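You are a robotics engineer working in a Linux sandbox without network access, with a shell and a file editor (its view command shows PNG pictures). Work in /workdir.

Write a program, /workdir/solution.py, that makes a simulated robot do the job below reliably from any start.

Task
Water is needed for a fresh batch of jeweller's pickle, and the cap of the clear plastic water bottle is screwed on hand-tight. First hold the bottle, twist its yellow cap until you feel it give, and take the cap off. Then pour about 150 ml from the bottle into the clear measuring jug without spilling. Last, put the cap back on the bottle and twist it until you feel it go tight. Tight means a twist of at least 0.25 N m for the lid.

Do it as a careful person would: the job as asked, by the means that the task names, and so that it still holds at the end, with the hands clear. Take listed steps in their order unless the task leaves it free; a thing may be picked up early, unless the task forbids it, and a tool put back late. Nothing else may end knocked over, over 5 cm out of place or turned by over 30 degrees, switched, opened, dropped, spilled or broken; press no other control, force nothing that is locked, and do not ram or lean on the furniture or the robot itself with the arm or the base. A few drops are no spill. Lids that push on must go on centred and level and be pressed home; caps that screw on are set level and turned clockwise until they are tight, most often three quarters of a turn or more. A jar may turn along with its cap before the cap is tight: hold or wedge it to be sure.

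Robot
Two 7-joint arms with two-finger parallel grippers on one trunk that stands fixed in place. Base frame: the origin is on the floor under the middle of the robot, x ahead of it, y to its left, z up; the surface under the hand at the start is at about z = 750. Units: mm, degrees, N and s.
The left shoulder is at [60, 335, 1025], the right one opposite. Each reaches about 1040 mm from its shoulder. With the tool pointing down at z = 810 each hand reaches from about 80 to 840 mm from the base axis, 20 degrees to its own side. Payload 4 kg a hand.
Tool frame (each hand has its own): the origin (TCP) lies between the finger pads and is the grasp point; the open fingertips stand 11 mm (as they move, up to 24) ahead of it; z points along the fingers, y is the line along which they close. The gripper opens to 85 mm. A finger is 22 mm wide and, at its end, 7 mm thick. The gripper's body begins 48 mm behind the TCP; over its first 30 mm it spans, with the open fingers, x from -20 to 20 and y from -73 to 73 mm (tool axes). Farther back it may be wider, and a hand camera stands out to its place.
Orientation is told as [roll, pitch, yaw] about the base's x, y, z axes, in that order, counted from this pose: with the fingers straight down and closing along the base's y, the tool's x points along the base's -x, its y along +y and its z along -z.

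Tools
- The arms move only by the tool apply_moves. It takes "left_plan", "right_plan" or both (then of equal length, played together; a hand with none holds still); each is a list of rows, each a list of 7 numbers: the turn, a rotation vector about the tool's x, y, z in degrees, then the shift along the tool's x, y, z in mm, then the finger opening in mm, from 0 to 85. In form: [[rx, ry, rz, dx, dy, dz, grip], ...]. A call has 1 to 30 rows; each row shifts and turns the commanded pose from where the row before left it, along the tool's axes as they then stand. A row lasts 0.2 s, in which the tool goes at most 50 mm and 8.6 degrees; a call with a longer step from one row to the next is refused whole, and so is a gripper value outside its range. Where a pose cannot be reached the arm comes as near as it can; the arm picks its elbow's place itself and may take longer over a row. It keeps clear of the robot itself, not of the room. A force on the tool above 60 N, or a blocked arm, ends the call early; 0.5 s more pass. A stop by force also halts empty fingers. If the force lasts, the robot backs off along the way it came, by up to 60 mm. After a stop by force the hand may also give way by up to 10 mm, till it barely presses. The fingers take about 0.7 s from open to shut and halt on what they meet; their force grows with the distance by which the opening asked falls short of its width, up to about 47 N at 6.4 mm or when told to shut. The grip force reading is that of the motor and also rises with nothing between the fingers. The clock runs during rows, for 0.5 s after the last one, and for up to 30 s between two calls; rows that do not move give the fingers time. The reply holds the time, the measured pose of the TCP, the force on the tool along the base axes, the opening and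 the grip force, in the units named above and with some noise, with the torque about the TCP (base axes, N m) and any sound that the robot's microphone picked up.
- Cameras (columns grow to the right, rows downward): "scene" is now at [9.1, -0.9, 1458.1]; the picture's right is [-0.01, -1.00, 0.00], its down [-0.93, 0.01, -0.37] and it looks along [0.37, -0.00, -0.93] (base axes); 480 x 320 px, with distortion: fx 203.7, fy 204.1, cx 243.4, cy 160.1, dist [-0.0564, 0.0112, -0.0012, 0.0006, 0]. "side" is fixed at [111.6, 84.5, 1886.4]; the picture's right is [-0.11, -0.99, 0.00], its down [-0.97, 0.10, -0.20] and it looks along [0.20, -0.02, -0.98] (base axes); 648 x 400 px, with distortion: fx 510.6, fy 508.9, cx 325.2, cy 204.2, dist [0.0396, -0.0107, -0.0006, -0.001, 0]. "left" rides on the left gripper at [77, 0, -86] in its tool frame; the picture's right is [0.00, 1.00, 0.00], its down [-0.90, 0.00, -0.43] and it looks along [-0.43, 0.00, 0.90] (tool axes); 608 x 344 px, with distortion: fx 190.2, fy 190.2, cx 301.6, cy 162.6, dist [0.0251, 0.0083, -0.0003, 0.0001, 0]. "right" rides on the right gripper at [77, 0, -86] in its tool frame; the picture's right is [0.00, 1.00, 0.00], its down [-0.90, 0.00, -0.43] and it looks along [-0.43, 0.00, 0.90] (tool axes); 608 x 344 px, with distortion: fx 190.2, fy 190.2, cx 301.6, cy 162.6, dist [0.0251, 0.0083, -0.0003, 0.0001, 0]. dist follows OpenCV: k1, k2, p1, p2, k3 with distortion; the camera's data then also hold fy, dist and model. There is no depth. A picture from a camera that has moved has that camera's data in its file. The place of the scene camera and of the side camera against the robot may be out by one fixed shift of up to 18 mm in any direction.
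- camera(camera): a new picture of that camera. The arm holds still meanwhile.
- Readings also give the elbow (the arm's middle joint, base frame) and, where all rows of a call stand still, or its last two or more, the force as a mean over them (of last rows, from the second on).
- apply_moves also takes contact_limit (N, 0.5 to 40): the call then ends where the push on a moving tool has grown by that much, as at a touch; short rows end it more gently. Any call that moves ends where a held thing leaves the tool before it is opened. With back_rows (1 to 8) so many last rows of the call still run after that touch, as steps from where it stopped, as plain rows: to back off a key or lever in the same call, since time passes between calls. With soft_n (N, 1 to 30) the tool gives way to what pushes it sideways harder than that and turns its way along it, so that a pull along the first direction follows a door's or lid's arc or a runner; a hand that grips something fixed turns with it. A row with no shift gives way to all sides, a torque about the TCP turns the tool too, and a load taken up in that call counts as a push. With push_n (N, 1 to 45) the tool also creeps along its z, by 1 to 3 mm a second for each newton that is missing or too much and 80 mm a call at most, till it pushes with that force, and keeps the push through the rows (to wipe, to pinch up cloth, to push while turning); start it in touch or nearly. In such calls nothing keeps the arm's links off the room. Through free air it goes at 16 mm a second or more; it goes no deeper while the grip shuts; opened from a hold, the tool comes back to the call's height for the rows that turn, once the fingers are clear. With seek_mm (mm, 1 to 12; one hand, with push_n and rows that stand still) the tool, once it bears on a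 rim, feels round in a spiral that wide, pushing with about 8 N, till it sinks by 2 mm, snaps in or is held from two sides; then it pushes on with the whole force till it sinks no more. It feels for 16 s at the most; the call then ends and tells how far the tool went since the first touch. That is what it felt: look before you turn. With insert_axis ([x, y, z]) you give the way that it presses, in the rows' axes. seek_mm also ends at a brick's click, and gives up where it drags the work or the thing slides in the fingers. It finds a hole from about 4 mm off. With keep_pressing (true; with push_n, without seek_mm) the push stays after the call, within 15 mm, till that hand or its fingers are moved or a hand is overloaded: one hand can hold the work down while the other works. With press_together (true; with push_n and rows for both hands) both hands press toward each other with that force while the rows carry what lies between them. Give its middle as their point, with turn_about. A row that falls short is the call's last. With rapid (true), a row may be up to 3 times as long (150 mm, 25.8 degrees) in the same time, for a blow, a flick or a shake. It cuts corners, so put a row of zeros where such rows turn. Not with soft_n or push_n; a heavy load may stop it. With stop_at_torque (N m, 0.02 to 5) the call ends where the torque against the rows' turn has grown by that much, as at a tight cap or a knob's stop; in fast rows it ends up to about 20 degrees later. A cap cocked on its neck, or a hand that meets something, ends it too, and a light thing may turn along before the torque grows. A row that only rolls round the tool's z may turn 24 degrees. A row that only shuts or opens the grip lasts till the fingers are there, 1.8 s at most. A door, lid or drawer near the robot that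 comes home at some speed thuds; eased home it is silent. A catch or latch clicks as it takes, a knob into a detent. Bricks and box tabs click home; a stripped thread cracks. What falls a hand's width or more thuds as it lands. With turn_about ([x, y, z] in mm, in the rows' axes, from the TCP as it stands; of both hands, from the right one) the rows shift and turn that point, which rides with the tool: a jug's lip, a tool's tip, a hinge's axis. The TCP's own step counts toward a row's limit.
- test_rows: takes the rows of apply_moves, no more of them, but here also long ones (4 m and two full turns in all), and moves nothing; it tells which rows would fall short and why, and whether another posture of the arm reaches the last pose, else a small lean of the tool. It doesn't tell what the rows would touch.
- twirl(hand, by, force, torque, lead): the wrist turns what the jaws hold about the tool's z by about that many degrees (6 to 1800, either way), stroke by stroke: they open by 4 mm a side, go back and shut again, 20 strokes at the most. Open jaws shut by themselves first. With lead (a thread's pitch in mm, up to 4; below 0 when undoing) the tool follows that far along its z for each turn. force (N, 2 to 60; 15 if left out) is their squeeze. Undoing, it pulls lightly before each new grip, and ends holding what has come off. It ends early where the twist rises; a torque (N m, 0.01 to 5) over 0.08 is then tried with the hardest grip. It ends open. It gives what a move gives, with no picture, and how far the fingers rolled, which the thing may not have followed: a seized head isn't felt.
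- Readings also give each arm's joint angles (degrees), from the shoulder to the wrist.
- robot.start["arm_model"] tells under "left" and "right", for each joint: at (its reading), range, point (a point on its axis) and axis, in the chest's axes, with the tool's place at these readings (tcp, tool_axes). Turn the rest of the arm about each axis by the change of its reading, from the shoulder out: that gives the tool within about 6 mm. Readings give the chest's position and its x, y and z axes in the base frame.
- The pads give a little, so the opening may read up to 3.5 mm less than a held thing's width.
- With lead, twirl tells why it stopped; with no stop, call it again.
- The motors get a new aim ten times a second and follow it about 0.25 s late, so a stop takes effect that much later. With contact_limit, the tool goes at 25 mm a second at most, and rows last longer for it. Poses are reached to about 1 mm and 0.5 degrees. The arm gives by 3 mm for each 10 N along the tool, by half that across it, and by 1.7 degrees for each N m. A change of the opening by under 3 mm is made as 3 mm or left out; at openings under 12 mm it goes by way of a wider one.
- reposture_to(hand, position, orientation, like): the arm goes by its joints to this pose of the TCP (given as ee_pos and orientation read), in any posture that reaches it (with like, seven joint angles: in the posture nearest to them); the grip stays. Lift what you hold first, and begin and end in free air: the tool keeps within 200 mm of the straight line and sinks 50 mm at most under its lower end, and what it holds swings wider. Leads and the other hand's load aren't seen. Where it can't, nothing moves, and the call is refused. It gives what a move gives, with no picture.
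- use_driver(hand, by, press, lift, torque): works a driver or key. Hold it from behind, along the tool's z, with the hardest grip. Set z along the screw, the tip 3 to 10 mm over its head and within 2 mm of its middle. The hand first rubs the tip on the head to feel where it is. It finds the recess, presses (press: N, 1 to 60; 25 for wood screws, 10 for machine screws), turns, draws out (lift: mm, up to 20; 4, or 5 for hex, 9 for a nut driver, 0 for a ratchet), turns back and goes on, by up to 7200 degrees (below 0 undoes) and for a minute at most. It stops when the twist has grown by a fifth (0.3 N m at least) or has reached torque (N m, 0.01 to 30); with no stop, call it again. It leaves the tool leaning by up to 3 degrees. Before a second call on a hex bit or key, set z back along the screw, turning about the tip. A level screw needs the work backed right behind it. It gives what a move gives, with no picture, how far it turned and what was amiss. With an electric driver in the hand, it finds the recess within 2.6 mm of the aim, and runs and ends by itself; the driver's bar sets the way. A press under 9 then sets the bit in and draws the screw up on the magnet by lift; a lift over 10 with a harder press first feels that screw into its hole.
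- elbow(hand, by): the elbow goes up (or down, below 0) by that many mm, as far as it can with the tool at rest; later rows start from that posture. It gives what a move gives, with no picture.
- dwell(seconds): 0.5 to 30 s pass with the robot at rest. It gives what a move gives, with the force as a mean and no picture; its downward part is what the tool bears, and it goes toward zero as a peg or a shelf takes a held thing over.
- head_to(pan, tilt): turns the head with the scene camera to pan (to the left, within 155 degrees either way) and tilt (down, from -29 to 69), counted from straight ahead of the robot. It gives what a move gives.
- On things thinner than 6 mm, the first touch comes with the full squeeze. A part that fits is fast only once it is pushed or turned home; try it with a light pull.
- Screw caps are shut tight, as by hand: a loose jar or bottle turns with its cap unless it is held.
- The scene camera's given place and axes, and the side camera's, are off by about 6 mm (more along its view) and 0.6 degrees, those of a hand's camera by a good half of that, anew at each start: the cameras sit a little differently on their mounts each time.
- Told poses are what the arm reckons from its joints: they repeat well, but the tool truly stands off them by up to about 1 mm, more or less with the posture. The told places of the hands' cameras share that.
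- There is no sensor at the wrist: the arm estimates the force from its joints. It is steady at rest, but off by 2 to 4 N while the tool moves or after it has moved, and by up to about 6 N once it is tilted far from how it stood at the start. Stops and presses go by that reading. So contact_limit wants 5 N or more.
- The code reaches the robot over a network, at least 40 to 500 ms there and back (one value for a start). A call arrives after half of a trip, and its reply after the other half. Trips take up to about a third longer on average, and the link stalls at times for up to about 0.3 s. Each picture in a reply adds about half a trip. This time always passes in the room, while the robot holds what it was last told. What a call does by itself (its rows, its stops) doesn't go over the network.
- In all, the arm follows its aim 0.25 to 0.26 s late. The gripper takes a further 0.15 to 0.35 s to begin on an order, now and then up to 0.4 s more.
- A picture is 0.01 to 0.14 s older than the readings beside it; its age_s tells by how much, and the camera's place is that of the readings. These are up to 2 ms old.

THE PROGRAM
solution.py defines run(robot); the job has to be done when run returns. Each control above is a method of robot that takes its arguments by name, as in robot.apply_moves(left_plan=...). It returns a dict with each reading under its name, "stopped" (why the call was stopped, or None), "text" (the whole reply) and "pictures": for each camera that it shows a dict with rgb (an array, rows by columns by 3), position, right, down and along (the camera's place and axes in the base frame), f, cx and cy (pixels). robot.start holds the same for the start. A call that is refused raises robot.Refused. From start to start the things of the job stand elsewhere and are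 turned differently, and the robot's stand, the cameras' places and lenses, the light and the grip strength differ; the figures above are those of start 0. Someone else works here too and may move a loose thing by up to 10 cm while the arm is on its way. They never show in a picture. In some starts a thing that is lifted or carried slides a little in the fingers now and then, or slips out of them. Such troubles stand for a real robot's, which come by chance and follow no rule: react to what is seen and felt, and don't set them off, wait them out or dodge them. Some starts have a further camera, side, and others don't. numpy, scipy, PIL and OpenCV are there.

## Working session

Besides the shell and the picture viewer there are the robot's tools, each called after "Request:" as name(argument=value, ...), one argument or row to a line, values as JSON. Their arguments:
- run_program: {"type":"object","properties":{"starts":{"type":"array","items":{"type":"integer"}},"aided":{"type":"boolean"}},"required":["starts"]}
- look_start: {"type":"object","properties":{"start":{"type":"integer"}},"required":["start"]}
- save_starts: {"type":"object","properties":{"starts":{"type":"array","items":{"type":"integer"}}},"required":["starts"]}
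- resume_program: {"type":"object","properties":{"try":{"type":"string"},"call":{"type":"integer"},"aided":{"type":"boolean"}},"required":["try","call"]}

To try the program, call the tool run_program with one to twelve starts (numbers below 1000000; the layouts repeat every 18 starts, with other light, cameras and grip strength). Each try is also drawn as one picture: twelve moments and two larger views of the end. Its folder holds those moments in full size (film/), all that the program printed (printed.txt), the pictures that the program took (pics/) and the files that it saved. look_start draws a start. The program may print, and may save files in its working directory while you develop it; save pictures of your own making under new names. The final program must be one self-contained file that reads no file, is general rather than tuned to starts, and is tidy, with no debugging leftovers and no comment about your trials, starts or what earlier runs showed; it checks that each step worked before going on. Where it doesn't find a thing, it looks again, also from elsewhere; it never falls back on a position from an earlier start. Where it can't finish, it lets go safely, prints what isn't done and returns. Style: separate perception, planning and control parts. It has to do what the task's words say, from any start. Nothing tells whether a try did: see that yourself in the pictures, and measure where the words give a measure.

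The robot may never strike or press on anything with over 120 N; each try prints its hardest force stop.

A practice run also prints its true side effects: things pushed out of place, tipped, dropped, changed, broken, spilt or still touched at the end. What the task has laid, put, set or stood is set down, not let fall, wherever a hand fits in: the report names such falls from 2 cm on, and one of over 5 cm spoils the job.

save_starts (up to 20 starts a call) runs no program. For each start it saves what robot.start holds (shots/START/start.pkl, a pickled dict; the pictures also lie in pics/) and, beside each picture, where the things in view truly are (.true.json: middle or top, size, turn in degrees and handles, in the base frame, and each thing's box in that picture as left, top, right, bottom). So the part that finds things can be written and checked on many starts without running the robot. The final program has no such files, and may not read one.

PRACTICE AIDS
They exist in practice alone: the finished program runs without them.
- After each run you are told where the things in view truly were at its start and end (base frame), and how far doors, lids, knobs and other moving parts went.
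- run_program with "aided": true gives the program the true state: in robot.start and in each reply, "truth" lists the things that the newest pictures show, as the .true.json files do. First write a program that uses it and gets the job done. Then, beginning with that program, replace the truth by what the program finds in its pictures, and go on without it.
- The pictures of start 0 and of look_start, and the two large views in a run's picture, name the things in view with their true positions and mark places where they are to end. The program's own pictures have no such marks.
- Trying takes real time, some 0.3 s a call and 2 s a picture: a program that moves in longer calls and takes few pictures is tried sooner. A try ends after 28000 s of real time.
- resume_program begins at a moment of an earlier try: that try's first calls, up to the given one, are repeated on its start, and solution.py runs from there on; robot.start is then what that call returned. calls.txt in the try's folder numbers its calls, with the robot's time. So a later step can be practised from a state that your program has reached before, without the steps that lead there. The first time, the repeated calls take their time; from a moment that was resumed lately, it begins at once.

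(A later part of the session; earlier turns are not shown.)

```bash
cd /workdir; sed -n 860,1400p src/main.py
```

```text
            self._reposture(pose, goal)
        if not self.is_at(pose):
            self.link.aims.pop(self.side)
            self.go(pose)

    def hover(self, place, height, wrist=0.0):
        self.swing_to(overhead_pose(self.side, place, height, wrist))

    def rise_to(self, height, **pace):
        if self.pose.position[2] < height:
            self.go(self.aim.at_height(height), **pace)

    def lower_to(self, pose):
        """Lower what the hand holds to where it should stand; True if it was felt to land."""
        self.follow([pose.shifted(-8.0 * UP)], speed=2.0, contact_limit=6.0)
        return self.pose.position[2] > pose.position[2] - 5.0

    def jaws(self, opening):
        self.opening = float(opening)
        self.rest(1)

    def holds(self, width):
        return 0.94 * width < self.reading("width") < 1.12 * width

    def shut_on(self, width):
        """Feel for a thing of about that width, and grip it hard only if it is there."""
        for opening in (0.9 * width, 0.0):
            self.jaws(opening)
            if not self.holds(width):
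                return False
        return True

    def rest(self, rows, **limits):
        self.play(np.zeros((rows, 6)), **limits)


class Lookout:
    """Finds the jug and the bottle, and keeps the views that show the table as it now is."""

    def __init__(self, link):
        self.link = link
        self.views = [View(picture) for picture in link.readings["pictures"].values()]
        self.jug = None
        self.jug_marks = {}  # by camera: where and how clearly it sees the jug from afar

    def look(self, camera):
        self.views.append(self.link.look(camera))
        return self.views[-1]

    def look_anew(self, arm, spots):
        """Forget the old views, and look from the head and from above each of the spots."""
        self.views = []
        for spot in spots:
            self.look("scene")
            arm.hover(spot, TRAVEL_HEIGHT)
            self.look(arm.side)

    def find_jug(self, arm):
        """Measure the jug from above, confirm it from afar, and leave the arm at standby."""
        self.link.call("head_to", pan=0.0, tilt=62.0)
        self.look("scene")
        for spots in ((), JUG_SPOTS, JUG_SPOTS[::-1]):
            if spots:
                self.look_anew(arm, spots)
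            guess, _ = best_jug_place(self.views, *JUG_AREA)
            arm.hover(guess, LOOK_HEIGHT + 30.0)
            self.jug, support = best_jug_place([self.look(arm.side)], guess, (130.0, 130.0))
            arm.swing_to(standby_pose(self.jug))
            marks = {camera: best_jug_place([self.look(camera)], self.jug, (30.0, 30.0))
                     for camera in (arm.side, "scene")}
            self.jug_marks = {camera: mark for camera, mark in marks.items() if mark[1] > JUG_SUPPORT}
            note("jug", guess, self.jug, support, list(marks.values()))
            if self.jug_marks and support > 0.8 * JUG_SUPPORT:
                return
        raise Trouble("the jug was not found")

    def jug_is_in_place(self):
        for camera, (place, support) in self.jug_marks.items():
            now = best_jug_place([self.link.look(camera)], place, (5.0, 5.0))[1]
            note("jug check", camera, now, support)
            if now > 0.7 * support:
                return True
        return False

    def sight(self, arm, guess, finder):
        """Measure a place from two rolls of the hand, which cancels the camera's error."""
        places, rolls = [], []
        for wrist in (65.0, -65.0, 65.0, -65.0, 130.0, 0.0, -130.0):
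            arm.hover(guess, LOOK_HEIGHT, wrist)
            place = finder(self.look(arm.side), guess)
            note("seen", arm.side, place)
            if place is None:
                continue
            if distance(place, guess) > 25.0:
                guess, places, rolls = place, [], []
                continue
            roll = arm.pose.rotation[:2, :2]
            if places and abs(np.linalg.det(roll - rolls[-1])) > 1.0:
                error = np.linalg.solve(roll - rolls[-1], place - places[-1])
                note("sighted", arm.side, place - roll @ error, error)
                if np.linalg.norm(error) < 14.0:
                    return place - roll @ error
            places.append(place)
            rolls.append(roll)
        return None

    def find_cap(self, arm, band, spots):
        """The place of the cap, shut on the bottle or loose as the band tells, or None."""
        for sweep in ((), spots, spots[::-1]):
            if sweep:
                self.look_anew(arm, sweep)
            for guess in cap_candidates(self.views, band)[:2]:
                place = self.sight(arm, guess, partial(cap_near, band=band))
                if place is not None:
                    return place
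        return None


class BottleHand(Arm):
    """The left hand: it holds the bottle, reads its water and tips it."""

    def __init__(self, link):
        super().__init__(link, "left")
        self.grip = None  # the pose round the standing bottle, while the hand is there
        self.ring = None  # where the camera sees the neck's ring in a good grip
        self.pouring = None  # set while the bottle is off the table

    @property
    def bottle(self):
        return self.grip.to_base(FOOT_IN_TOOL)[:2]

    @property
    def tilt(self):
        axis = self.pose.rotation @ -FOOT_IN_TOOL / BODY_GRIP_HEIGHT
        return np.degrees(np.arccos(np.clip(axis[2], -1.0, 1.0)))

    def shift_bottle(self, start, end):
        """Carry the shut bottle by its cap, just clear of the table; False if that fails."""
        grip = overhead_pose(self.side, start, CAP_GRIP_HEIGHT, -65.0)
        self.opening = 60.0
        self.swing_to(grip.at_height(LOOK_HEIGHT))
        self.go(grip.shifted(30.0 * UP))
        seen = cap_near(self.look(), start)
        done = (seen is not None and distance(seen, start) < 12.0
                and not self.follow([grip], speed=5.0, contact_limit=10.0) and self.shut_on(CAP_WIDTH))
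        if done:
            there = Pose(point(end, CAP_GRIP_HEIGHT), grip.rotation)
            done = not (self.follow([grip.shifted(9.0 * UP)], speed=3.0)
                        or self.follow([there.shifted(9.0 * UP)], speed=15.0))
            self.lower_to(self.aim.at_height(CAP_GRIP_HEIGHT))
        self.jaws(60.0)
        self.rise_to(LOOK_HEIGHT)
        return done

    def take(self, place, azimuth):
        """Grip the bottle from its side; False if it is not at the place."""
        grip = body_grip(place, azimuth)
        self.opening = OPEN
        self.rise_to(TRAVEL_HEIGHT)
        self.swing_to(approach_pose(grip, *APPROACH[0]).at_height(TRAVEL_HEIGHT), flipped=True)
        self.grip = grip
        for back, up in APPROACH:
            self.go(approach_pose(grip, back, up), speed=20.0)
            if not cap_is_at(self.look(), place):
                break
        else:
            if (not self.follow([grip], speed=5.0, contact_limit=10.0)
                    and self.shut_on(BOTTLE_WIDTH)):
                return True
        self.withdraw()
        return False

    def withdraw(self):
        if self.grip is not None:
            self.jaws(OPEN)
            poses = [approach_pose(self.grip, back, up) for back, up in APPROACH[::-1]]
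            path = [pose for pose in poses if pose.position[2] > self.pose.position[2] - 2.0]
            self.go(*path, poses[-1].at_height(TRAVEL_HEIGHT), speed=20.0)
            self.grip = None

    def inspect(self):
        """The water in the upright open bottle, if it shows, and the bottle's slide in the hand."""
        for _ in range(3):
            self.rest(5)
            view, pose = self.look(), self.pose
            foot = pose.to_base(FOOT_IN_TOOL)
            offset = band_offset(view, RING, foot)
            if offset is not None:
                if self.ring is None:
                    self.ring = offset @ pose.rotation
                level, contrast = water_level(view, foot + offset)
                note("level", level, contrast, volume_below(level), offset @ pose.rotation - self.ring)
                volume = volume_below(level) if contrast > WATER_CONTRAST else None
                return Inspection(volume, offset @ pose.rotation - self.ring)
        raise Trouble("the bottle's neck is out of sight")

    def regrip(self):
        """Let the bottle stand free, and take it again as it was held at first."""
        self.jaws(OPEN)
        self.follow([self.grip], speed=3.0, contact_limit=10.0)
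        slide = self.inspect().slide + (0.0, 0.0, BODY_GRIP_DRAG)
        shift = point(self.grip.rotation @ slide, 0.0)
        self.grip = self.grip.shifted(shift)
        if (np.linalg.norm(shift) > 30.0 or self.follow([self.grip], speed=3.0, contact_limit=10.0)
                or not self.shut_on(BOTTLE_WIDTH)):
            raise Trouble("the bottle could not be gripped again")
        self.ring = None

    def lift(self, pouring):
        """Lift the bottle, and bring it upright over the jug; returns what it saw on the way."""
        self.pouring = pouring
        upright = pouring.pose(0.0)
        above = self.grip.at_height(upright.position[2])
        for _ in range(3):
            if not self.follow([self.grip.shifted(10.0 * UP)], speed=4.0) and self.holds(BOTTLE_WIDTH):
                break
            self.regrip()
            self.inspect()
        self.go(above, speed=20.0)
        seen = self.inspect()
        self.go(*carry_path(above, upright), speed=20.0, spin=4.0)
        return [seen, self.inspect()]

    def tip(self, tilt, rate):
        """Tip the bottle over the jug by rate degrees a row."""
        self.go(*self.pouring.path(self.pouring.tilt_of(self.aim), tilt, rate))

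    def pour_down_to(self, onset, tilt):
        """Tip gently through the water's onset, creep up to the tilt and let the stream run out."""
        self.tip(onset - 4.0, 1.5)
        self.tip(tilt - 0.7, 0.4)
        lag = tilt - 0.7 - self.tilt
        self.tip(tilt + np.clip(lag, -0.6, 1.0), 0.4)
        self.link.call("dwell", seconds=4.0)
        reached = self.tilt
        note("tilt", tilt, lag, reached)
        self.tip(tilt - 12.0, 2.0)
        self.tip(0.0, 4.0)
        return reached

    def put_down(self):
        """Stand the bottle on its place, and mend the grip if it has slid."""
        if self.pouring is None:
            return
        if self.tilt > 5.0:
            self.tip(0.0, 4.0)
        above = self.grip.at_height(self.aim.position[2])
        self.go(*carry_path(self.aim, above), speed=20.0, spin=4.0)
        self.go(self.grip.shifted(30.0 * UP), speed=20.0)
        self.follow([self.grip], speed=2.0, contact_limit=8.0)
        self.pouring = None
        if self.inspect().has_slid:
            self.regrip()

    def read_volume(self):
        """The water that is left, read with the bottle upright in a good grip."""
        seen = self.inspect()
        if seen.has_slid or seen.volume is None:
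            self.put_down()
            seen = self.inspect()
        return seen.volume


class CapHand(Arm):
    """The right hand: it takes the cap off, lays it aside, and screws it on again."""

    STROKE = 130.0
    GAP = 46.0  # the opening round the cap

    def __init__(self, link):
        super().__init__(link, "right")
        self.aloft = False  # whether it has lifted the cap off the neck or the table
        self.cap_depth = None  # how far ahead of the TCP the camera saw the cap's top before that

    @property
    def carries_cap(self):
        return self.aloft and self.holds(CAP_WIDTH)

    @property
    def twist(self):
        """The clockwise torque on the cap as both arms feel it, with their offset."""
        return (self.reading("moment")[2] - self.link.readings["left_moment"][2]) / 2

    def screw(self, angle, rate, **limits):
        """Turn the cap along its thread; clockwise is positive."""
        count = int(np.ceil(abs(angle) / rate))
        step = [0.0, 0.0, angle / count, 0.0, 0.0, angle / count * CAP_LEAD / 360.0]
        return self.play([step] * count, **limits)

    def take(self, grip):
        """Come down on the cap from above; True if it is then in the fingers."""
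        self.opening = self.GAP
        self.swing_to(grip.at_height(LOOK_HEIGHT))
        if not self.follow([grip.shifted(25.0 * UP)], speed=12.0):
            self.follow([grip], speed=5.0, contact_limit=10.0)
        return self.pose.position[2] < grip.position[2] + 4.0 and self.shut_on(CAP_WIDTH)

    def regrip(self, back, rise=0.0):
        self.jaws(self.GAP)
        count = int(abs(back) / 16.0) + 1
        self.play([[0.0, 0.0, back / count, 0.0, 0.0, -rise / count]] * count)
        if not self.shut_on(CAP_WIDTH):
            raise Trouble("the cap is no longer on the neck")

    def take_off(self, place):
        """Twist the cap till it gives, unscrew it stroke by stroke, and lift it off the neck."""
        if not self.take(overhead_pose(self.side, place, CAP_GRIP_HEIGHT, -self.STROKE / 2)):
            raise Trouble("the cap was not gripped")
        idle = self.twist
        for turned in np.arange(25.0, self.STROKE, 25.0):
            self.screw(-25.0, 2.0)
            note("loosen", turned, self.twist - idle)
            if idle - self.twist < FIRM_TORQUE:
                break
        else:
            raise Trouble("the cap did not give")
        self.screw(turned - self.STROKE, 8.0)
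        for stroke in range(6):
            self.regrip(self.STROKE)
            self.screw(-self.STROKE, 8.0)
            if stroke and self._lifts_off():
                return
        raise Trouble("the cap did not come off")

    def _lifts_off(self):
        seat = self.aim
        self.cap_depth = held_cap_depth(self.look(), self.pose)
        stopped = self.follow([seat.shifted(14.0 * UP)], speed=2.0, contact_limit=10.0)
        if stopped and self.holds(CAP_WIDTH):
            self.follow([seat], speed=2.0)
            return False
        self.aloft = True
        return True

    def lay_down(self, rest):
        """Lay the cap on the table; where no table is felt, the hand keeps it."""
        path = [rest.at_height(self.aim.position[2]), rest.shifted(20.0 * UP)]
        if not self.follow(path, speed=12.0) and self.lower_to(rest):
            self.withdraw()
        self.clear_off()

    def pick_up(self, grip):
        if not self.take(grip):
            self.withdraw()
            return
        self.cap_depth = held_cap_depth(self.look(), self.pose)
        self.aloft = True
        self.follow([grip.at_height(CAP_GRIP_HEIGHT + 22.0)], speed=12.0)

    def set_on(self, neck):
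        """Lower the cap over the neck, and grip it there by its wall alone; False if that fails."""
        above = overhead_pose(self.side, neck, CAP_GRIP_HEIGHT + 22.0, self.STROKE / 2)
        if not self.carries_cap or self.follow([above], speed=12.0):
            return False
        depth = held_cap_depth(self.look(), self.pose)
        slide = 0.0 if None in (depth, self.cap_depth) else self.cap_depth - depth
        if slide > CAP_SLIDE_LIMIT:
            return False
        sunk = CAP_GRIP_HEIGHT + CAP_SUNK - slide
        self.follow([above.at_height(sunk + 7.0)], speed=4.0, contact_limit=6.0)
        self.follow([above.at_height(sunk - 8.0)], speed=1.0, contact_limit=6.0)
        self.rest(4, push_n=5.0)
        note("set on", slide, self.pose.position[2] - sunk)
        if self.pose.position[2] > sunk:
            self.rest(4, push_n=8.0, seek_mm=5.0)
            note("sought", self.pose.position[2] - sunk, self.pose.position - above.position)
        if self.pose.position[2] > sunk or not self.carries_cap:
            self.follow([self.aim.at_height(above.position[2])], speed=4.0)
            return False
        self.aloft = False
        if abs(slide) > 2.5:
            self.regrip(0.0, CAP_GRIP_HEIGHT + 2.0 - self.pose.position[2])
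        return True

    def tighten(self):
        """Screw the cap down stroke by stroke till it is tight; returns how far it was turned."""
        total = torque = 0.0
        for _ in range(7):
            start, idle, was_firm = self.aim, self.twist, torque > FIRM_TORQUE
            self.screw(self.STROKE, 4.0, stop_at_torque=FIRM_TORQUE)
            for _ in range(13):
                note("twist", self.twist - idle)
                if not FIRM_TORQUE / 2 < self.twist - idle < TIGHT_TORQUE:
                    break
                self.screw(2.0, 2.0)
            torque, turned = self.twist - idle, turn_between(start.rotation, self.aim.rotation)[2]
            total += turned
            note("stroke", total, torque)
            if torque > (FIRM_TORQUE if was_firm else TIGHT_TORQUE):
                return total
            self.regrip(-turned, CAP_GRIP_HEIGHT + 1.0 - self.pose.position[2])
        raise Trouble("the cap did not go tight")

    def withdraw(self):
        self.jaws(self.GAP)
        self.aloft = False
        self.rise_to(LOOK_HEIGHT, speed=20.0)

    def clear_off(self):
        """Rise clear of everything, with open fingers unless they carry the cap."""
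        if self.carries_cap:
            self.follow([self.aim.at_height(LOOK_HEIGHT)], speed=12.0)
        elif self.opening != self.GAP or self.pose.position[2] < LOOK_HEIGHT - 5.0:
            self.withdraw()


class Job:
    """The steps of the job."""

    def __init__(self, robot):
        link = Link(robot)
        self.lookout, self.left, self.right = Lookout(link), BottleHand(link), CapHand(link)
        self.home = None  # where the bottle stood, if it had to be moved
        self.cap = None  # where the loose cap was laid

    def hold_bottle(self):
        """Grip the bottle from its side, after moving it to where there is room if need be."""
        self.lookout.find_jug(self.right)
        for attempt in range(5):
            if attempt:
                self.left.rise_to(TRAVEL_HEIGHT)
                self.lookout.look_anew(self.left, BOTTLE_SPOTS)
            bottle = self.lookout.find_cap(self.left, CAP, BOTTLE_SPOTS)
            if bottle is None:
                raise Trouble("the bottle was not found")
            plan = plan_work_place(TableMap(self.lookout.views, bottle), bottle, self.lookout.jug)
            note("work place", plan)
            if plan is not None:
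                place, azimuth = plan
                if distance(place, bottle) > 1.0:
                    self.home = bottle
                    shifted = self.left.shift_bottle(bottle, place)
                    place = self.lookout.sight(self.left, place, cap_near) if shifted else None
                if place is not None and self.left.take(place, azimuth):
                    return
        raise Trouble("the bottle could not be gripped")

    def map_round(self, place):
        return add_work_place(TableMap(self.lookout.views, place), self.left.grip, self.lookout.jug)

    def lay_cap_aside(self):
        """Lay the cap on the table; where there is no room, the hand keeps it."""
        if self.right.carries_cap:
            bottle = self.left.bottle
            rest = plan_cap_rest(self.map_round(bottle), bottle, self.right.pose.rotation)
            note("cap rest", rest and rest.position)
            if rest is not None:
                self.cap = rest.position[:2]
                self.right.lay_down(rest)
        self.right.clear_off()

    def fetch_cap(self):
        guess = self.left.bottle if self.cap is None else self.cap
        place = self.lookout.sight(self.right, guess, partial(cap_near, band=LOOSE_CAP))
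        if place is None:
            self.lookout.look_anew(self.right, CAP_SPOTS[:1])
            place = self.lookout.find_cap(self.right, LOOSE_CAP, CAP_SPOTS)
        if place is None:
            raise Trouble("the cap was not found")
        self.right.pick_up(plan_cap_pick(self.map_round(place), place))

    def uncap(self):
        self.hold_bottle()
        cap = self.lookout.sight(self.right, self.left.bottle, cap_near)
        if cap is None:
            raise Trouble("the right hand did not find the cap")
        self.right.take_off(cap)
        self.lay_cap_aside()

    def bring_over_jug(self):
        """Have the bottle over the jug in a safe grip; returns what was seen of it on the way."""
        if not self.lookout.jug_is_in_place():
            self.left.put_down()
            self.lookout.views = []
            self.lookout.find_jug(self.right)
        seen = []
        for attempt in range(3):
            if self.left.pouring is None:
                seen += self.left.lift(plan_pouring(self.lookout.jug))
                if attempt < 2 and np.linalg.norm(seen[-1].slide) > BOTTLE_SLIDE_LIMIT:
                    self.left.put_down()
        return seen

    def pour(self):
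        """Pour most of the dose, learn from it how the bottle pours, then pour the rest."""
        self.park_right()
        seen = [self.left.inspect(), *self.bring_over_jug()]
        volumes = [each.volume for each in seen if each.volume and not each.has_slid]
        if not volumes:
            raise Trouble("the water's level was not seen")
        dosing = Dosing(np.median(volumes))
        for _ in range(6):
            self.bring_over_jug()
            onset, tilt = dosing.next_tilts()
            self.left.tip(onset - 15.0, 4.0)
            if not self.lookout.jug_is_in_place():
                continue
            reached = self.left.pour_down_to(onset, tilt)
            dosing.learn(reached, self.left.read_volume())
            note("poured", dosing.poured, "corr", dosing.lag)
            if dosing.poured > DOSE - DOSE_TOLERANCE:
                break
        if abs(dosing.poured - DOSE) > 3.0 * DOSE_TOLERANCE:
            raise Trouble(f"{dosing.poured:.0f} ml were poured")

    def recap(self):
        self.left.put_down()
        for _ in range(5):
            neck = self.lookout.sight(self.right, self.left.bottle, neck_near)
            if neck is None:
                raise Trouble("the bottle's neck was not found")
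            if not self.right.carries_cap:
                self.fetch_cap()
            if self.right.set_on(neck):
                if self.right.tighten() > LEAST_TURN:
                    return
                self.right.withdraw()
                self.right.take_off(neck)
            self.lay_cap_aside()
        raise Trouble("the cap did not go on straight")

    def let_go(self):
        """Set down what the hands hold, and take them away."""
        for step in (self.left.put_down, self.lay_cap_aside, self.park_right, self.left.withdraw):
            with suppress(Trouble):
                step()

    def park_right(self):
        if self.lookout.jug is not None:
            self.right.swing_to(standby_pose(self.lookout.jug))

    def put_back(self, place):
        """Return the shut bottle to where it stood, if it was moved far."""
        if self.home is not None and distance(place, self.home) > 45.0:
            with suppress(Trouble):
                place = self.lookout.sight(self.left, place, cap_near)
                if place is not None:
                    self.left.shift_bottle(place, self.home)


def attempt(step, what):
```

```bash
cd /workdir; sed -n 1398,1420p src/main.py; cat src/devtail.py; cat dev/mock.py; cat dev/ed.py
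```

```text
def attempt(step, what):
    try:
        step()
    except Trouble as trouble:
        print(f"Not done: {what} ({trouble})")
        return False
    return True


def run(robot):
    job = Job(robot)
    shut_at = None
    if attempt(job.uncap, "taking the cap off, pouring and capping"):
        attempt(job.pour, "pouring the water")
        if attempt(job.recap, "screwing the cap on"):
            shut_at = job.left.bottle
    job.let_go()
    if shut_at is not None:
        job.put_back(shut_at)


# ---------------- development logging (not part of the final program) ----------------
import json as _json, time as _time, traceback as _tb
_LOG = []
_STATE = {"n": 0, "truth": {}}
def _fmt(x):
    if isinstance(x, (list, tuple)): return "(" + " ".join(_fmt(v) for v in x) + ")"
    if isinstance(x, np.ndarray): return "[" + " ".join("%.1f" % v for v in x.ravel()) + "]"
    if isinstance(x, (float, np.floating)): return "%.3g" % x if abs(x) < 10 else "%.1f" % x
    return str(x)
def note(*a):
    _LOG.append("      # " + " ".join(_fmt(x) for x in a))
class _Spy:
    def __init__(s, robot):
        s._r = robot; s.start = robot.start; s.Refused = robot.Refused; s._rec = []; s._last = dict(robot.start)
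        s._truth(robot.start)
    def _truth(s, rep):
        out = ""
        for o in rep.get("truth") or []:
            if o["name"] in ("water bottle", "lid", "measuring jug"):
                c = list(o["centre"])
                if o["name"] == "measuring jug":
                    y = np.radians(o["yaw"]); c = [round(c[0] - 16 * np.cos(y)), round(c[1] - 16 * np.sin(y)), c[2]]
                out += " %s %s y%g t%g" % (o["name"].split()[-1], " ".join("%g" % v for v in c), o["yaw"], o["tilt"])
        return out
    def __getattr__(s, name):
        def call(**kw):
            _STATE["n"] += 1
            rep = getattr(s._r, name)(**kw)
            s._last.update(rep)
            s._rec.append({"n": _STATE["n"], "name": name, "camera": kw.get("camera"), "r": {k: v for k, v in s._last.items() if k.startswith(("left_", "right_", "clock"))}, "truth": [o for o in rep.get("truth") or [] if o["name"] in ("water bottle", "lid", "measuring jug")]})
            f = lambda v: " ".join("%g" % x for x in v)
            if name == "camera":
                _LOG.append("%d cam %s%s" % (_STATE["n"], kw["camera"], s._truth(rep)))
                return rep
            h = kw.get("hand") or ("right" if "right_plan" in kw else "left"); o = "left" if h == "right" else "right"
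            rows = kw.get(h + "_plan", [])
            opt = " ".join("%s=%g" % (k[:7], v) for k, v in kw.items() if isinstance(v, (int, float)))
            _LOG.append("%d %s %s%s %s t=%.0f p %s o %s F %s M %s w %g q %s | M %s w %g" % (_STATE["n"], h[0].upper(), name[:5], len(rows) or "", opt, rep["clock"], f(rep[h + "_ee_pos"]), f(rep[h + "_orientation"]), f(rep[h + "_contact_force"]), f(rep[h + "_moment"]), rep[h + "_width"], f(np.round(rep[h + "_joint angles"])), rep[o + "_moment"][2], rep[o + "_width"]))
            ex = [l for l in rep["text"].split("\n") if l.split(":")[0] not in rep and "joints allow" not in l and l.strip()]
            if ex or rep.get("stopped"): _LOG.append("      >> %s" % (ex or rep.get("stopped")))
            return rep
        return call
_run = run
def run(robot):
    spy = _Spy(robot)
    try:
        _run(spy)
    except Exception:
        print(_tb.format_exc()[-700:])
    finally:
        open("log.txt", "w").write("\n".join(_LOG) + "\n")
        _json.dump(spy._rec, open("rec.json", "w"), default=lambda v: np.asarray(v).tolist())
"""Kinematic mock with stubbed perception: checks the control logic only."""
import sys; sys.path.insert(0,'/workdir/src')
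import numpy as np, main as M
from scipy.spatial.transform import Rotation as Rot
V='-v' in sys.argv
M.note=(lambda *a:print('   #',*a)) if V else (lambda *a:None)
class Robot:
    class Refused(Exception): pass
    def __init__(s,ev):
        s.ev=dict(ev); s.n=0; s.pose={'left':M.Pose(np.array([430,457,1141.]),M.FINGERS_DOWN),'right':M.Pose(np.array([372,-56,1160.]),M.FINGERS_DOWN)}
        s.w={'left':85.,'right':85.}; s.foot=np.array([300,150,750.]); s.jug=np.array([330,-200.]); s.held=None; s.cap='on'; s.thread=270.; s.vol=350.; s.injug=0; s.slide=np.zeros(3); s.capslide=0; s.tq=0; s.capxy=None; s.capup=True; s.seeks=0
        s.start=s.reply(); s.start['pictures']={'scene':s.pic()}
    def pic(s): return dict(rgb=np.zeros((4,4,3)),position=[0,0,1500],right=[0,-1,0],down=[-1,0,0],along=[0,0,-1],f=200,cx=2,cy=2)
    def reply(s,stopped=None):
        r={'stopped':stopped,'text':''}
        for h,p in s.pose.items():
            r.update({h+'_ee_pos':p.position.tolist(),h+'_orientation':Rot.from_matrix(p.rotation@M.FINGERS_DOWN).as_euler('xyz',degrees=True).tolist(),h+'_width':s.w[h],h+'_moment':[0,0,s.tq*(1 if h=='right' else -1)],h+'_contact_force':[0,0,0],h+'_joint angles':M.joint_angles(h,p).tolist()})
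        return r
    def fire(s,k):
        if s.ev.get(k): s.ev[k]-=1; V and print('  EVENT',k); return True
    def camera(s,camera): s.n+=1; return {'pictures':{camera:s.pic()}}
    def head_to(s,**k): return s.reply()
    def dwell(s,**k): return s.reply()
    def reposture_to(s,hand,position,orientation,like):
        s.n+=1; s.pose[hand]=M.Pose(np.array(position),Rot.from_euler('xyz',orientation,degrees=True).as_matrix()@M.FINGERS_DOWN)
        if hand=='left' and s.pose[hand].rotation[2,2]>-.5 and s.fire('bottle_moved'): s.foot+=(30,-50,0)
        return s.reply()
    def apply_moves(s,**k):
        s.n+=1; h='left' if 'left_plan' in k else 'right'; rows=np.array(k[h+'_plan']); assert 1<=len(rows)<=30
        for r in rows:
            assert np.linalg.norm(r[3:6])<=50 and np.linalg.norm(r[:3])<=(24 if abs(r[:2]).max()<1e-9 else 8.6) and 0<=r[6]<=85,r
            old=s.pose[h]; p=s.pose[h]=M.Pose(old.to_base(r[3:6]),old.rotation@M.turn(r[:3],1.)); near=M.distance(p.position[:2],s.foot[:2])<10
            if h=='left': tw=s.w[h] if s.held is not None else (31.3 if 950<p.position[2]<990 and s.cap=='on' else 59. if p.position[2]<900 else 0) if near else 0
            else: tw=31.3 if s.cap=='hand' or (s.cap=='table' and M.distance(p.position[:2],s.capxy)<8 and p.position[2]<790) or (s.cap=='on' and near and p.position[2]<990) else 0
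            if r[6]>tw:
                s.w[h]=r[6]; s.tq=0 if h=='right' else s.tq
                if h=='left' and s.held is not None: s.held=None; s.foot[2]=750; s.slide*=0
                if h=='right' and s.cap=='hand':
                    if not near and p.position[2]>790: print('  CAP LET FALL')
                    s.cap='on' if near else 'table'; s.capxy=p.position[:2]; s.capslide=0; s.thread=0 if near else s.thread
            else:
                s.w[h]=tw
                if h=='left' and s.held is None and tw: s.held=p.to_tool(s.foot)
                if h=='right' and s.cap=='table' and tw: s.cap='hand'; s.capslide=0
            if h=='right' and s.cap=='hand' and 850<p.position[2]<870:
                up=p.position[2]>old.position[2]+1
                if up and s.fire('cap_slide'): s.capslide+=6
                if up and s.fire('cap_slide_far'): s.capslide+=12
                if s.fire('cap_drop') or (up and s.fire('cap_drop_late')): s.cap='table'; s.w['right']=0; s.capxy=p.position[:2]+(40,-110); s.capup=not s.fire('cap_upside_down'); return s.reply('left the tool')
            if h=='left' and s.held is not None:
                s.foot=p.to_base(s.held); t=np.degrees(np.arccos(np.clip(-(p.rotation@s.held)[2]/np.linalg.norm(s.held),-1,1)))
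                if s.foot[2]<749 and t<10: s.foot[2]=750; s.pose[h]=old; return s.reply('contact')
                if 30<t<40 and s.fire('jug_moved'): s.jug+=(-40,60)
                if 50<t<60 and s.fire('bottle_slide'): s.held+=p.rotation.T@(s.foot-p.position)/114*5
                if t>40 and s.cap!='on' and M.volume_kept(t-2.4)<s.vol:
                    lip=s.foot+212*(p.position-s.foot)/np.linalg.norm(s.held); d=s.vol-M.volume_kept(t-2.4); s.vol-=d; s.injug+=d*(M.distance(lip[:2],s.jug)<45)
            if h=='right' and s.w[h]==31.3:
                if p.position[2]<772.5 and 'contact_limit' in k: return s.reply('contact')
                if s.cap=='hand' and near and p.position[2]+s.capslide<(985 if s.ev.get('rim') else 979)+(0 if s.capup else 10):
                    s.pose[h]=p.at_height((985 if s.ev.get('rim') else 979)+(0 if s.capup else 10)-s.capslide)
                    if 'contact_limit' in k: return s.reply('contact')
                if 'seek_mm' in k and s.capup and s.fire('rim'): s.pose[h]=p.at_height(979-s.capslide)
                if s.cap=='hand' and near and p.position[2]<983 and r[2]>1: s.cap='on'; s.thread=0
                if s.cap=='on':
                    s.thread+=r[2]; s.tq=(r[2]>.1)*max(0,s.thread-(100 if s.ev.get("cocked") and s.vol<350 else 270))*.08
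                    if s.thread<0 and s.vol<350: s.fire('cocked')
                    if s.tq>k.get('stop_at_torque',9): return s.reply('torque')
                    if p.position[2]>984 and r[5]<-1:
                        if s.thread>0: return s.reply('contact')
                        s.cap='hand'
        return s.reply()
def go(ev):
    R=Robot(ev)
    def cap_near(v,g,*a,**k):
        loose=any(x is getattr(M,'LOOSE_CAP',0) for x in (*a,*k.values())); p=(R.capxy if R.cap=='table' else None) if loose else (R.foot[:2] if R.cap=='on' else None)
        return None if p is None or M.distance(p,g)>170 else p.copy()
    M.cap_near=cap_near
    M.cap_candidates=lambda v,*a,**k:[] if R.ev.get('no_bottle') else [R.capxy+9] if R.cap=='table' else [R.foot[:2]+9]
    M.best_jug_place=lambda v,m,sp:(R.jug.copy(),.9) if (abs(R.jug-m)<=np.array(sp)+8).all() and not R.ev.get('no_jug') else (np.array(m,float),.2)
    M.cap_is_at=lambda v,p:M.distance(p,R.foot[:2])<15
    M.band_offset=lambda v,b,f,*a:R.foot-f+R.pose['left'].rotation@[2,1,3+3.8*(R.held is not None)]
    M.water_level=lambda v,f:(2+R.vol/2.8274,.06 if not(R.vol<350 and R.fire('blind')) else 0.01)
    M.held_cap_depth=lambda v,p:12-R.capslide if R.w['right']==31.3 else None
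    M.TableMap=lambda *a:None; M.add_work_place=lambda *a:None; M.blockage=lambda *a:0
    M.plan_cap_rest=lambda t,b,r:None if R.ev.get('no_rest') else M.Pose(M.point(b+(60,-140),773),r)
    M.neck_near=lambda v,g:R.foot[:2].copy()
    M.plan_work_place=lambda t,b,j:(b+((0,-60) if R.fire('shift') else 0),-90.)
    for k,f in STUBS.items(): setattr(M,k,f(R))
    M.run(R)
    print(ev,'calls',R.n,'jug %.0f spilt %.0f'%(R.injug,350-R.vol-R.injug),'cap',R.cap,round(R.thread),'foot',R.foot.round(),'hands',[(round(p.position[2]),round(R.w[h])) for h,p in R.pose.items()],'unfired',[k for k,v in R.ev.items() if v])
STUBS={}
if __name__=='__main__':
    evs=[{a:1 for a in x.split('+')} for x in sys.argv[1:] if x!='-v'] or [{},{'shift':1},{'bottle_moved':1},{'jug_moved':1},{'jug_moved':2},{'bottle_slide':1},{'bottle_slide':5},{'cap_slide':1,'rim':1},{'blind':9},{'cocked':1},{'cap_drop':1},{'cap_drop_late':1},{'cap_slide_far':2},{'no_rest':1},{'cap_drop':1,'cap_upside_down':1},{'no_jug':1},{'no_bottle':1}]
    for ev in evs: go(ev)
s=open('/workdir/src/main.py').read()
def rep(a,b):
    global s
    assert s.count(a)>=1,a
    s=s.replace(a,b)
def between(a,b,new):
    global s
    i=s.index(a); j=s.index(b,i); s=s[:i]+new+s[j:]
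def save(): open('/workdir/src/main.py','w').write(s)
```

```bash
cd /workdir; grep -n -E '#|twirl' runs/014_start11/log.txt | tail -80 | cut -c1-200; head -5 runs/014_start11/log.txt | cut -c1-400
```

```text
8:      # jug [370.0 -295.0] [365.0 -290.0] 0.967 (([370.0 -290.0] 0.619) ([375.0 -295.0] 1))
11:      # seen left [434.8 114.3]
14:      # seen left [431.0 111.2]
15:      # sighted left [433.6 111.9] [-2.5 -0.9]
16:      # work place ([413.6 111.9] -75.0)
31:      # seen left [415.2 113.4]
34:      # seen left [411.7 110.4]
35:      # sighted left [414.2 111.1] [-2.4 -0.7]
40:      # approach 0.0472 [-0.1 0.5 -0.5]
43:      # approach 0.0305 [0.2 1.5 -2.2]
46:      # approach 0.0393 [0.7 1.2 -3.7]
52:      # seen right [414.7 110.5]
55:      # seen right [413.9 110.9]
56:      # sighted right [414.4 110.9] [-0.5 0.1]
63:      # loosen 25.0 -0.385
77:      # cap rest [354.2 -28.9 773.0]
86:      # level 103.0 0.0619 285.6 [0.0 0.0 0.0]
88:      # jug check right 0.623 0.619
93:      # level 103.0 0.0653 285.6 [-3.0 0.3 1.4]
97:      # level 104.0 0.0551 288.4 [-3.7 1.8 0.0]
99:      # jug check right 0.558 0.619
102:      # jug check right 0.633 0.619
107:      # tilt 88.7 -0.154 88.8
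112:      # level 67.0 0.0567 183.8 [-3.5 2.5 -0.2]
119:      # level 66.0 0.0647 181.0 [-2.8 -0.3 0.6]
124:      # level 69.5 0.059 190.9 [0.1 -0.6 -2.2]
130:      # level 66.0 0.0596 181.0 [0.0 0.0 0.0]
131:      # poured 104.6 corr 2.17
133:      # jug check right 0.674 0.619
138:      # level 65.0 0.0512 178.1 [-0.3 -0.1 0.2]
142:      # level 82.5 0.0422 227.6 [-12.3 1.7 -6.3]
145:      # jug check right 0.684 0.619
150:      # tilt 91.0 -0.129 90.8
155:      # level 75.0 0.0393 206.4 [-12.5 1.9 -11.1]
162:      # level 71.0 0.037 195.1 [-12.0 0.5 -15.6]
167:      # level 55.5 0.0593 151.3 [-0.2 0.3 -7.0]
173:      # level 50.0 0.0597 135.7 [0.0 0.0 0.0]
174:      # poured 149.9 corr 2.02
177:      # neck 0.168
178:      # seen right [413.6 114.7]
181:      # neck 0.179
182:      # seen right [414.4 113.1]
183:      # sighted right [413.6 113.7] [0.9 0.4]
186:      # seen right [353.8 -26.7]
189:      # seen right [355.2 -27.3]
190:      # sighted right [354.4 -27.3] [0.8 -0.3]
204:      # set on 0.75 -0.75
207:      # twist 0.235
209:      # twist 0.135
210:      # stroke 132.0 0.135
217:      # twist 0.24
219:      # twist 0.24
221:      # twist 0.365
223:      # twist 0.415
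225:      # twist 0.305
227:      # twist 0.185
228:      # stroke 272.0 0.185
235:      # twist 0.03
236:      # stroke 274.1 0.03
243:      # twist 0.065
244:      # stroke 275.8 0.065
251:      # twist 0.005
252:      # stroke 277.4 0.005
259:      # twist -0.095
260:      # stroke 279.6 -0.095
267:      # twist 0.175
268:      # stroke 280.9 0.175
1 L head_ pan=0 tilt=62 t=1 p 347.1 144.7 1195.8 o 0 0 0 F 0 0 0 M -0.01 0.01 0 w 85 q 27 5 -6 74 0 101 147 | M -0.01 w 85
2 cam scene bottle 433 112 856 y22 t0 jug 367 -294 822 y151 t0 lid 433 112 960 y22 t0
3 R repos  t=12 p 369.6 -295 1080 o -0.1 -0.2 -173 F -0.2 -0.8 -1.6 M 0.52 0.11 -0.19 w 85 q -5 1 -11 100 0 80 1 | M 0.13 w 85
4 cam right bottle 433 112 856 y22 t0 jug 367 -294 822 y151 t0 lid 433 112 960 y22 t0
5 R repos  t=15 p 364.7 -480.2 1079.7 o -0.3 0 -179.9 F 1.9 -3.2 0.1 M 0.55 0.39 0.05 w 85 q -22 4 5 96 -1 80 27 | M 0.13 w 85
```

```bash
cd /workdir; sed -n 198,275p runs/014_start11/log.txt | cut -c1-230 | grep -v ' cam '
```

```text
148 R apply13  t=333 p 413 113.2 995.5 o -0.1 0.2 -63.4 F -0.9 -1.6 -0.5 M 0.36 -0.18 -0.18 w 31.1 q 50 38 -3 62 2 80 64 | M 0.32 w 58.4
150 R apply3 contact=6 t=335 p 413.8 113.8 986 o 0 0.2 -63.4 F -0.1 -1.7 -0.3 M 0.44 0.02 -0.06 w 31.1 q 49 38 -4 63 2 79 64 | M 0.32 w 58.4
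151 R apply16 contact=6 t=338 p 413.9 114.3 980.6 o 0 0.2 -63.4 F -1.4 -0.9 -0.1 M 0.52 -0.1 -0.09 w 31.1 q 50 38 -4 64 2 78 64 | M 0.31 w 58.4
      >> stopped in row 12 (right hand): the force on the tool changed by as much as was asked; the commanded pose now lies on the row's line, as far along as the tool got
152 R apply4 push_n=5 t=339 p 413.8 114.4 980.5 o 0.1 0.2 -63.4 F -1.5 -1.2 5.5 M 0.4 -0.05 -0.15 w 31.1 q 50 38 -4 64 2 78 64 | M 0.3 w 58.4
      # set on 0.75 -0.75
153 R apply30 stop_at=0.4 t=350 p 414 114.4 979.1 o -0.1 0.2 178.6 F 1.3 -2 5.3 M 0.53 0.16 -0.06 w 31.1 q 63 39 24 65 -15 79 -43 | M 0.21 w 58.4
154 R apply3 stop_at=0.4 t=351 p 414 114.2 979 o -0.1 0.1 166.6 F 2.2 -3.1 4.9 M 0.71 0.32 0.02 w 31.1 q 64 39 26 65 -16 79 -54 | M 0.0 w 58.4
      # twist 0.235
155 R apply1  t=352 p 414.1 114.1 979 o -0.2 0.1 164.6 F 0.4 -2.9 5.6 M 0.43 0.06 -0.13 w 31.1 q 64 39 26 65 -17 79 -56 | M 0.05 w 58.4
      # twist 0.135
      # stroke 132.0 0.135
156 R apply1  t=354 p 414.3 114.1 978.9 o -0.1 0.1 164.7 F -0.3 -2.6 0.8 M 0.46 -0.05 -0.15 w 46.5 q 64 39 26 65 -17 79 -55 | M 0.07 w 58.4
157 R apply9  t=356 p 413.3 114 975 o 0.1 0.2 -63 F 0.9 -0.5 -0.2 M 0.35 0.08 0.17 w 46.5 q 31 45 -46 64 31 82 46 | M 0.06 w 58.4
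158 R apply1  t=358 p 413.6 113.9 974.8 o 0.1 0.2 -63.2 F 0 -0.8 0 M 0.44 -0.03 0.1 w 31.1 q 31 45 -46 64 31 82 46 | M 0.03 w 58.4
159 R apply1  t=359 p 413.6 113.9 974.9 o 0.1 0.2 -63.2 F 0 -0.8 0.1 M 0.41 -0.02 0.09 w 31.1 q 31 45 -46 64 31 82 46 | M 0.06 w 58.4
160 R apply30 stop_at=0.4 t=367 p 414 113.4 974.2 o -0.1 -0.1 178.6 F -0.8 -1.9 0.4 M 0.44 0.03 0.17 w 31.1 q 42 40 -18 64 12 78 -60 | M 0.0 w 58.4
161 R apply3 stop_at=0.4 t=368 p 413.8 113.4 974.2 o 0 -0.2 167.1 F -1 -2.1 2.3 M 0.59 -0.3 0.3 w 31.1 q 44 40 -15 64 10 78 -71 | M -0.21 w 58.4
      # twist 0.24
162 R apply1  t=369 p 414 113.6 973.9 o -0.1 -0.2 165.2 F 0 -2.4 0.7 M 0.46 -0.08 0.27 w 31.1 q 44 39 -15 64 9 77 -72 | M -0.24 w 58.4
      # twist 0.24
163 R apply1  t=370 p 413.9 113.5 974.2 o 0 -0.2 163.3 F -0.2 -2.6 0.9 M 0.33 -0.27 0.49 w 31.1 q 44 39 -14 64 9 78 -74 | M -0.27 w 58.4
      # twist 0.365
164 R apply1  t=371 p 413.9 113.6 974 o 0 -0.2 161.6 F 1.2 -0.8 0.5 M 0.17 0.16 0.56 w 31.1 q 44 39 -14 64 9 77 -76 | M -0.3 w 58.4
      # twist 0.415
165 R apply1  t=372 p 413.9 113.4 974.2 o 0 -0.2 159.3 F 0.1 -1.9 -0.1 M 0.59 0.03 0.35 w 31.1 q 45 39 -13 64 8 77 -78 | M -0.29 w 58.4
      # twist 0.305
166 R apply1  t=373 p 414 113.5 973.9 o 0 -0.2 157.6 F 1.2 -2 -1.6 M 0.61 0.17 0.16 w 31.1 q 45 39 -13 64 8 77 -79 | M -0.24 w 58.4
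      # twist 0.185
      # stroke 272.0 0.185
167 R apply1  t=375 p 414.1 113.6 974.6 o 0 -0.2 156.5 F 1.3 -1.3 0.9 M 0.38 0.2 -0.08 w 45.8 q 45 39 -13 64 8 78 -80 | M 0.18 w 58.4
168 R apply9  t=378 p 414 113.9 978 o 0.1 0.1 -63.4 F 0.2 -1.8 -0.1 M 0.5 0.04 0.07 w 45.8 q 26 51 -62 63 43 88 39 | M 0.16 w 58.4
169 R apply1  t=379 p 413.5 113.8 977.5 o 0 0.1 -63.5 F -0.3 -2.3 -0.3 M 0.52 0.07 0.07 w 31.5 q 26 51 -62 63 43 88 39 | M 0.25 w 58.4
170 R apply1  t=380 p 413.5 113.8 977.5 o 0 0.1 -63.5 F -0.1 -2.2 -0.5 M 0.51 0.04 0.08 w 31.5 q 26 51 -62 63 43 88 39 | M 0.23 w 58.4
171 R apply30 stop_at=0.4 t=382 p 413.3 113.6 977.5 o 0 0.1 -65.5 F -0.4 -3.4 -0.9 M 0.67 -0.06 0.13 w 31.5 q 26 50 -61 63 42 87 37 | M 0.22 w 58.4
      >> stopped in row 3 (right hand): the torque grew by the amount asked; the commanded pose is now the measured one
      # twist 0.03
      # stroke 274.1 0.03
172 R apply1  t=383 p 413.3 113.6 977.5 o 0 0 -65.5 F -0.2 -3.4 -1.1 M 0.71 -0.09 0.02 w 46.5 q 26 50 -61 63 42 87 37 | M 0.31 w 58.4
173 R apply1  t=384 p 413.4 113.6 976.6 o 0 0 -63.7 F -1.2 -2.6 0 M 0.57 -0.07 0.2 w 46.5 q 26 51 -61 63 43 87 38 | M 0.31 w 58.4
174 R apply1  t=385 p 413.2 113.6 977.3 o 0 0.1 -63.7 F -0.7 -2.7 -0.7 M 0.5 0.09 0.12 w 31.1 q 26 50 -61 63 42 87 39 | M 0.31 w 58.4
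175 R apply1  t=386 p 413.2 113.5 977.4 o 0 0.1 -63.7 F -0.6 -2.8 -0.7 M 0.51 0.1 0.15 w 31.1 q 26 50 -61 63 42 87 39 | M 0.29 w 58.4
176 R apply30 stop_at=0.4 t=387 p 412.7 113.6 977.4 o 0 0 -65.1 F 0.6 -0.9 0 M 0.2 0.31 0.09 w 31.1 q 27 50 -60 63 42 87 37 | M 0.1 w 58.4
      >> stopped in row 2 (right hand): the torque grew by the amount asked; the commanded pose is now the measured one
      # twist 0.065
      # stroke 275.8 0.065
177 R apply1  t=388 p 412.8 113.6 977.3 o 0 0 -65.1 F 1 -0.7 -0.1 M 0.2 0.33 -0.07 w 46.5 q 27 50 -60 63 42 87 37 | M 0.23 w 58.4
178 R apply1  t=389 p 412.9 113.5 977.4 o 0 0 -63.6 F 0.7 0.1 -1 M 0.09 0.14 -0.08 w 46.5 q 26 50 -61 63 42 87 39 | M 0.23 w 58.4
179 R apply1  t=391 p 412.8 113.5 977.3 o 0 0 -63.6 F 0.7 0.1 -0.8 M 0.1 0.18 -0.11 w 31.1 q 26 50 -61 63 42 87 39 | M 0.24 w 58.4
180 R apply1  t=392 p 412.8 113.5 977.3 o 0 0 -63.6 F 0.7 0.2 -0.9 M 0.07 0.17 -0.13 w 31.1 q 26 50 -61 63 42 87 39 | M 0.23 w 58.4
181 R apply30 stop_at=0.4 t=393 p 412.6 113.8 977.2 o 0 0 -65 F 1.3 -0.1 -1.1 M 0.46 0.15 -0.1 w 31.1 q 27 50 -60 63 42 87 38 | M 0.25 w 58.4
      >> stopped in row 2 (right hand): the torque grew by the amount asked; the commanded pose is now the measured one
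      # twist 0.005
      # stroke 277.4 0.005
182 R apply1  t=395 p 412.6 113.8 977.3 o 0 0 -65 F 0.5 -1.2 -1.3 M 0.43 0.15 -0.01 w 46.5 q 27 50 -60 63 42 87 38 | M 0.18 w 58.4
183 R apply1  t=395 p 412.7 113.8 977.4 o 0 0 -63.6 F 0.8 -2.3 -1.2 M 0.72 0.21 0.04 w 46.5 q 27 50 -60 63 42 87 39 | M 0.16 w 58.4
184 R apply1  t=397 p 412.7 113.7 977.3 o 0 0 -63.3 F 0.4 -1 -1.5 M 0.38 0.2 0.13 w 31.1 q 27 50 -60 63 42 87 39 | M 0.12 w 58.4
185 R apply1  t=398 p 412.7 113.7 977.3 o 0 0 -63.3 F 0.4 -0.9 -1.3 M 0.38 0.18 0.12 w 31.1 q 27 50 -60 63 42 87 39 | M 0.14 w 58.4
186 R apply30 stop_at=0.4 t=399 p 412.1 113.7 977.3 o 0 -0.1 -65.6 F 1 -0.9 -1 M 0.53 0.24 0.02 w 31.1 q 27 50 -60 63 41 87 37 | M 0.23 w 58.4
      >> stopped in row 3 (right hand): the torque grew by the amount asked; the commanded pose is now the measured one
      # twist -0.095
      # stroke 279.6 -0.095
187 R apply1  t=400 p 412.1 113.7 977.3 o 0 0 -65.6 F 0.8 -1.4 -1 M 0.53 0.21 0.01 w 46.5 q 27 50 -60 63 41 87 37 | M 0.24 w 58.4
188 R apply1  t=401 p 412.2 113.7 977.5 o 0 -0.1 -63.4 F -0.2 -0.7 -0.7 M 0.38 0.16 0.05 w 46.5 q 27 50 -60 63 42 87 39 | M 0.26 w 58.4
189 R apply1  t=403 p 412.2 113.7 977.5 o 0 -0.1 -63.4 F -0.2 -0.9 -1 M 0.4 0.18 0.06 w 31.1 q 27 50 -60 63 42 87 39 | M 0.3 w 58.4
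190 R apply1  t=404 p 412.2 113.7 977.5 o 0 0 -63.4 F -0.3 -0.9 -1 M 0.38 0.16 0.05 w 31.1 q 27 50 -60 63 42 87 39 | M 0.25 w 58.4
191 R apply30 stop_at=0.4 t=405 p 411.2 113.5 977.5 o 0 -0.1 -64.7 F -0.6 -1.2 1.4 M 0.31 -0.05 0.09 w 31.1 q 27 50 -59 63 41 87 38 | M -0.06 w 58.4
      >> stopped in row 2 (right hand): the torque grew by the amount asked; the commanded pose is now the measured one
      # twist 0.175
      # stroke 280.9 0.175
192 R apply1  t=407 p 411.3 113.6 977.5 o 0 -0.1 -64.7 F 0.1 -0.7 1.1 M 0.3 0.04 -0.1 w 46.5 q 27 50 -59 63 41 87 38 | M 0.22 w 58.4
193 R apply1  t=408 p 411.5 113.6 976.6 o 0 -0.1 -63.7 F 0.2 -0.4 -1.8 M 0.23 0 -0.03 w 46.5 q 27 50 -60 63 41 87 39 | M 0.24 w 58.4
194 R apply1  t=409 p 411.5 113.6 976.5 o 0 -0.1 -63.7 F 0.1 -0.4 -1.7 M 0.23 -0.02 -0.05 w 31.1 q 27 50 -60 63 41 87 39 | M 0.24 w 58.4
195 R apply1  t=410 p 411.5 113.6 976.6 o 0 -0.1 -63.7 F 0.1 -0.5 -1.6 M 0.23 -0.03 -0.03 w 31.1 q 27 50 -60 63 41 87 39 | M 0.2 w 58.4
196 R apply1  t=411 p 411.5 113.6 976.6 o 0 -0.1 -63.7 F 0.2 -0.4 -1.6 M 0.23 -0.03 0 w 45.8 q 27 50 -60 63 41 87 39 | M 0.21 w 58.4
197 R apply4  t=413 p 410.9 113.9 1050.2 o 0 0 -63.7 F 0.4 -2 -0.8 M 0.36 -0.03 0.07 w 45.8 q 30 47 -59 52 39 97 43 | M 0.22 w 58.4
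198 R repos  t=416 p 364.5 -480.3 1079.6 o 0 0.2 179.9 F 0.8 -2.2 -0.8 M 0.48 0.37 0 w 45.8 q -27 4 -0 96 0 80 26 | M 0.23 w 58.4
```

```bash
cd /workdir; for d in runs/01[1234]_start*; do echo -n "$(basename $d): "; grep -E '# (twist|stroke)' $d/log.txt | sed 's/ *# twist//; s/ *# stroke/ S/' | tr '\n' ' ' | cut -c1-260; echo; done; grep -h -i 'torque' runs/01[234]_start*/log.txt | grep '>>' | cut -c1-220 | sort | uniq -c | sort -rn | head -20
```

```text
011_start10:  130.0 -0.015  200.0 0.1  203.0 0.11  206.1 0.13  209.1 0.145  212.1 0.13  215.1 0.085  218.1 0.09  221.1 0.135  224.1 0.145  227.1 0.17  230.1 0.17  233.1 0.185  236.1 0.16  239.1 0.11  242.1 0.125  245.1 0.11  248.1 0.135  251.1 0.13  254.1 0.175  257.1 0.19

011_start11:  21.4 -0.065  24.4 0.065  27.4 0.015  30.4 0.09  33.4 0.15  36.4 0.145  39.4 0.12  42.4 0.1  45.4 0.06  48.4 0.085  51.4 0.035  54.4 0.1  57.4 0.135  60.4 0.125  63.4 0.17  66.4 0.135  69.4 0.135  72.4 0.18  75.4 0.205  78.4 0.27  81.4 0.215  84.4 0.08  87.4 0

011_start12:  130.0 -0.025  260.0 0.48  263.0 0.485  266.0 0.63 

011_start16:  130.0 0.18  260.0 0.56  263.0 0.555  266.0 0.595  269.0 0.56  272.0 0.55  275.0 0.9 

011_start17: 
011_start19:  130.0 -0.065  260.0 0.265  263.0 0.345  266.0 0.445  269.0 0.4  272.0 0.535  275.0 1.04 

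011_start22:  130.0 0.01  260.0 0.02  390.0 0.05  520.0 0.31  523.0 0.375  526.0 0.41  529.0 0.53  532.0 0.445  535.0 0.95 

011_start3:  130.0 0.11  260.0 0.505  263.0 0.555  266.0 0.55  269.0 0.715 

011_start33:  130.0 0.065  260.0 0.26  263.0 0.415  266.0 0.45  269.0 0.48  272.0 0.515  275.0 1.01 

011_start42:  130.0 0.03  260.0 0.13  390.0 0.21  393.0 0.285  396.0 0.515  399.0 0.535  402.0 0.425  405.0 0.565  408.0 0.96 

011_start8: 
011_start9: 
012_start10: 
012_start11: 
012_start22: 
012_start4: 
012_start8: 
012_start9: 
013_start10: 
013_start11: 
013_start22:  130.0 0.08  260.0 0.405  263.0 0.425  266.0 0.475  269.0 0.58  272.0 0.575  275.0 1.03 

013_start4: 
013_start8:  130.0 -0.065  260.0 0.385  263.0 0.435  266.0 0.46  269.0 0.445  272.0 0.415  275.0 1.07 

013_start9: 
014_start10:  -0.265  S 130.0 -0.265  0.3  0.32  0.345  0.38  0.405  0.41  0.525  0.755  S 274.0 0.755 

014_start11:  0.235  0.135  S 132.0 0.135  0.24  0.24  0.365  0.415  0.305  0.185  S 272.0 0.185  0.03  S 274.1 0.03  0.065  S 275.8 0.065  0.005  S 277.4 0.005  -0.095  S 279.6 -0.095  0.175  S 280.9 0.175 

014_start13:  0.05  S 130.0 0.05  0.285  0.3  0.36  0.365  0.38  0.36  0.365  0.555  0.56  0.965  S 278.0 0.965 

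014_start14:  -0.095  S 130.0 -0.095  0.285  0.295  0.44  0.51  0.485  0.43  0.43  0.73  S 274.0 0.73 

014_start4:  0.06  S 130.0 0.06  0.415  0.565  0.335  0.465  0.395  0.505  0.555  0.655  S 274.0 0.655 

014_start9: 
      3       >> stopped in row 2 (right hand): the torque grew by the amount asked; the commanded pose is now the measured one
      2       >> stopped in row 3 (right hand): the torque grew by the amount asked; the commanded pose is now the measured one
```

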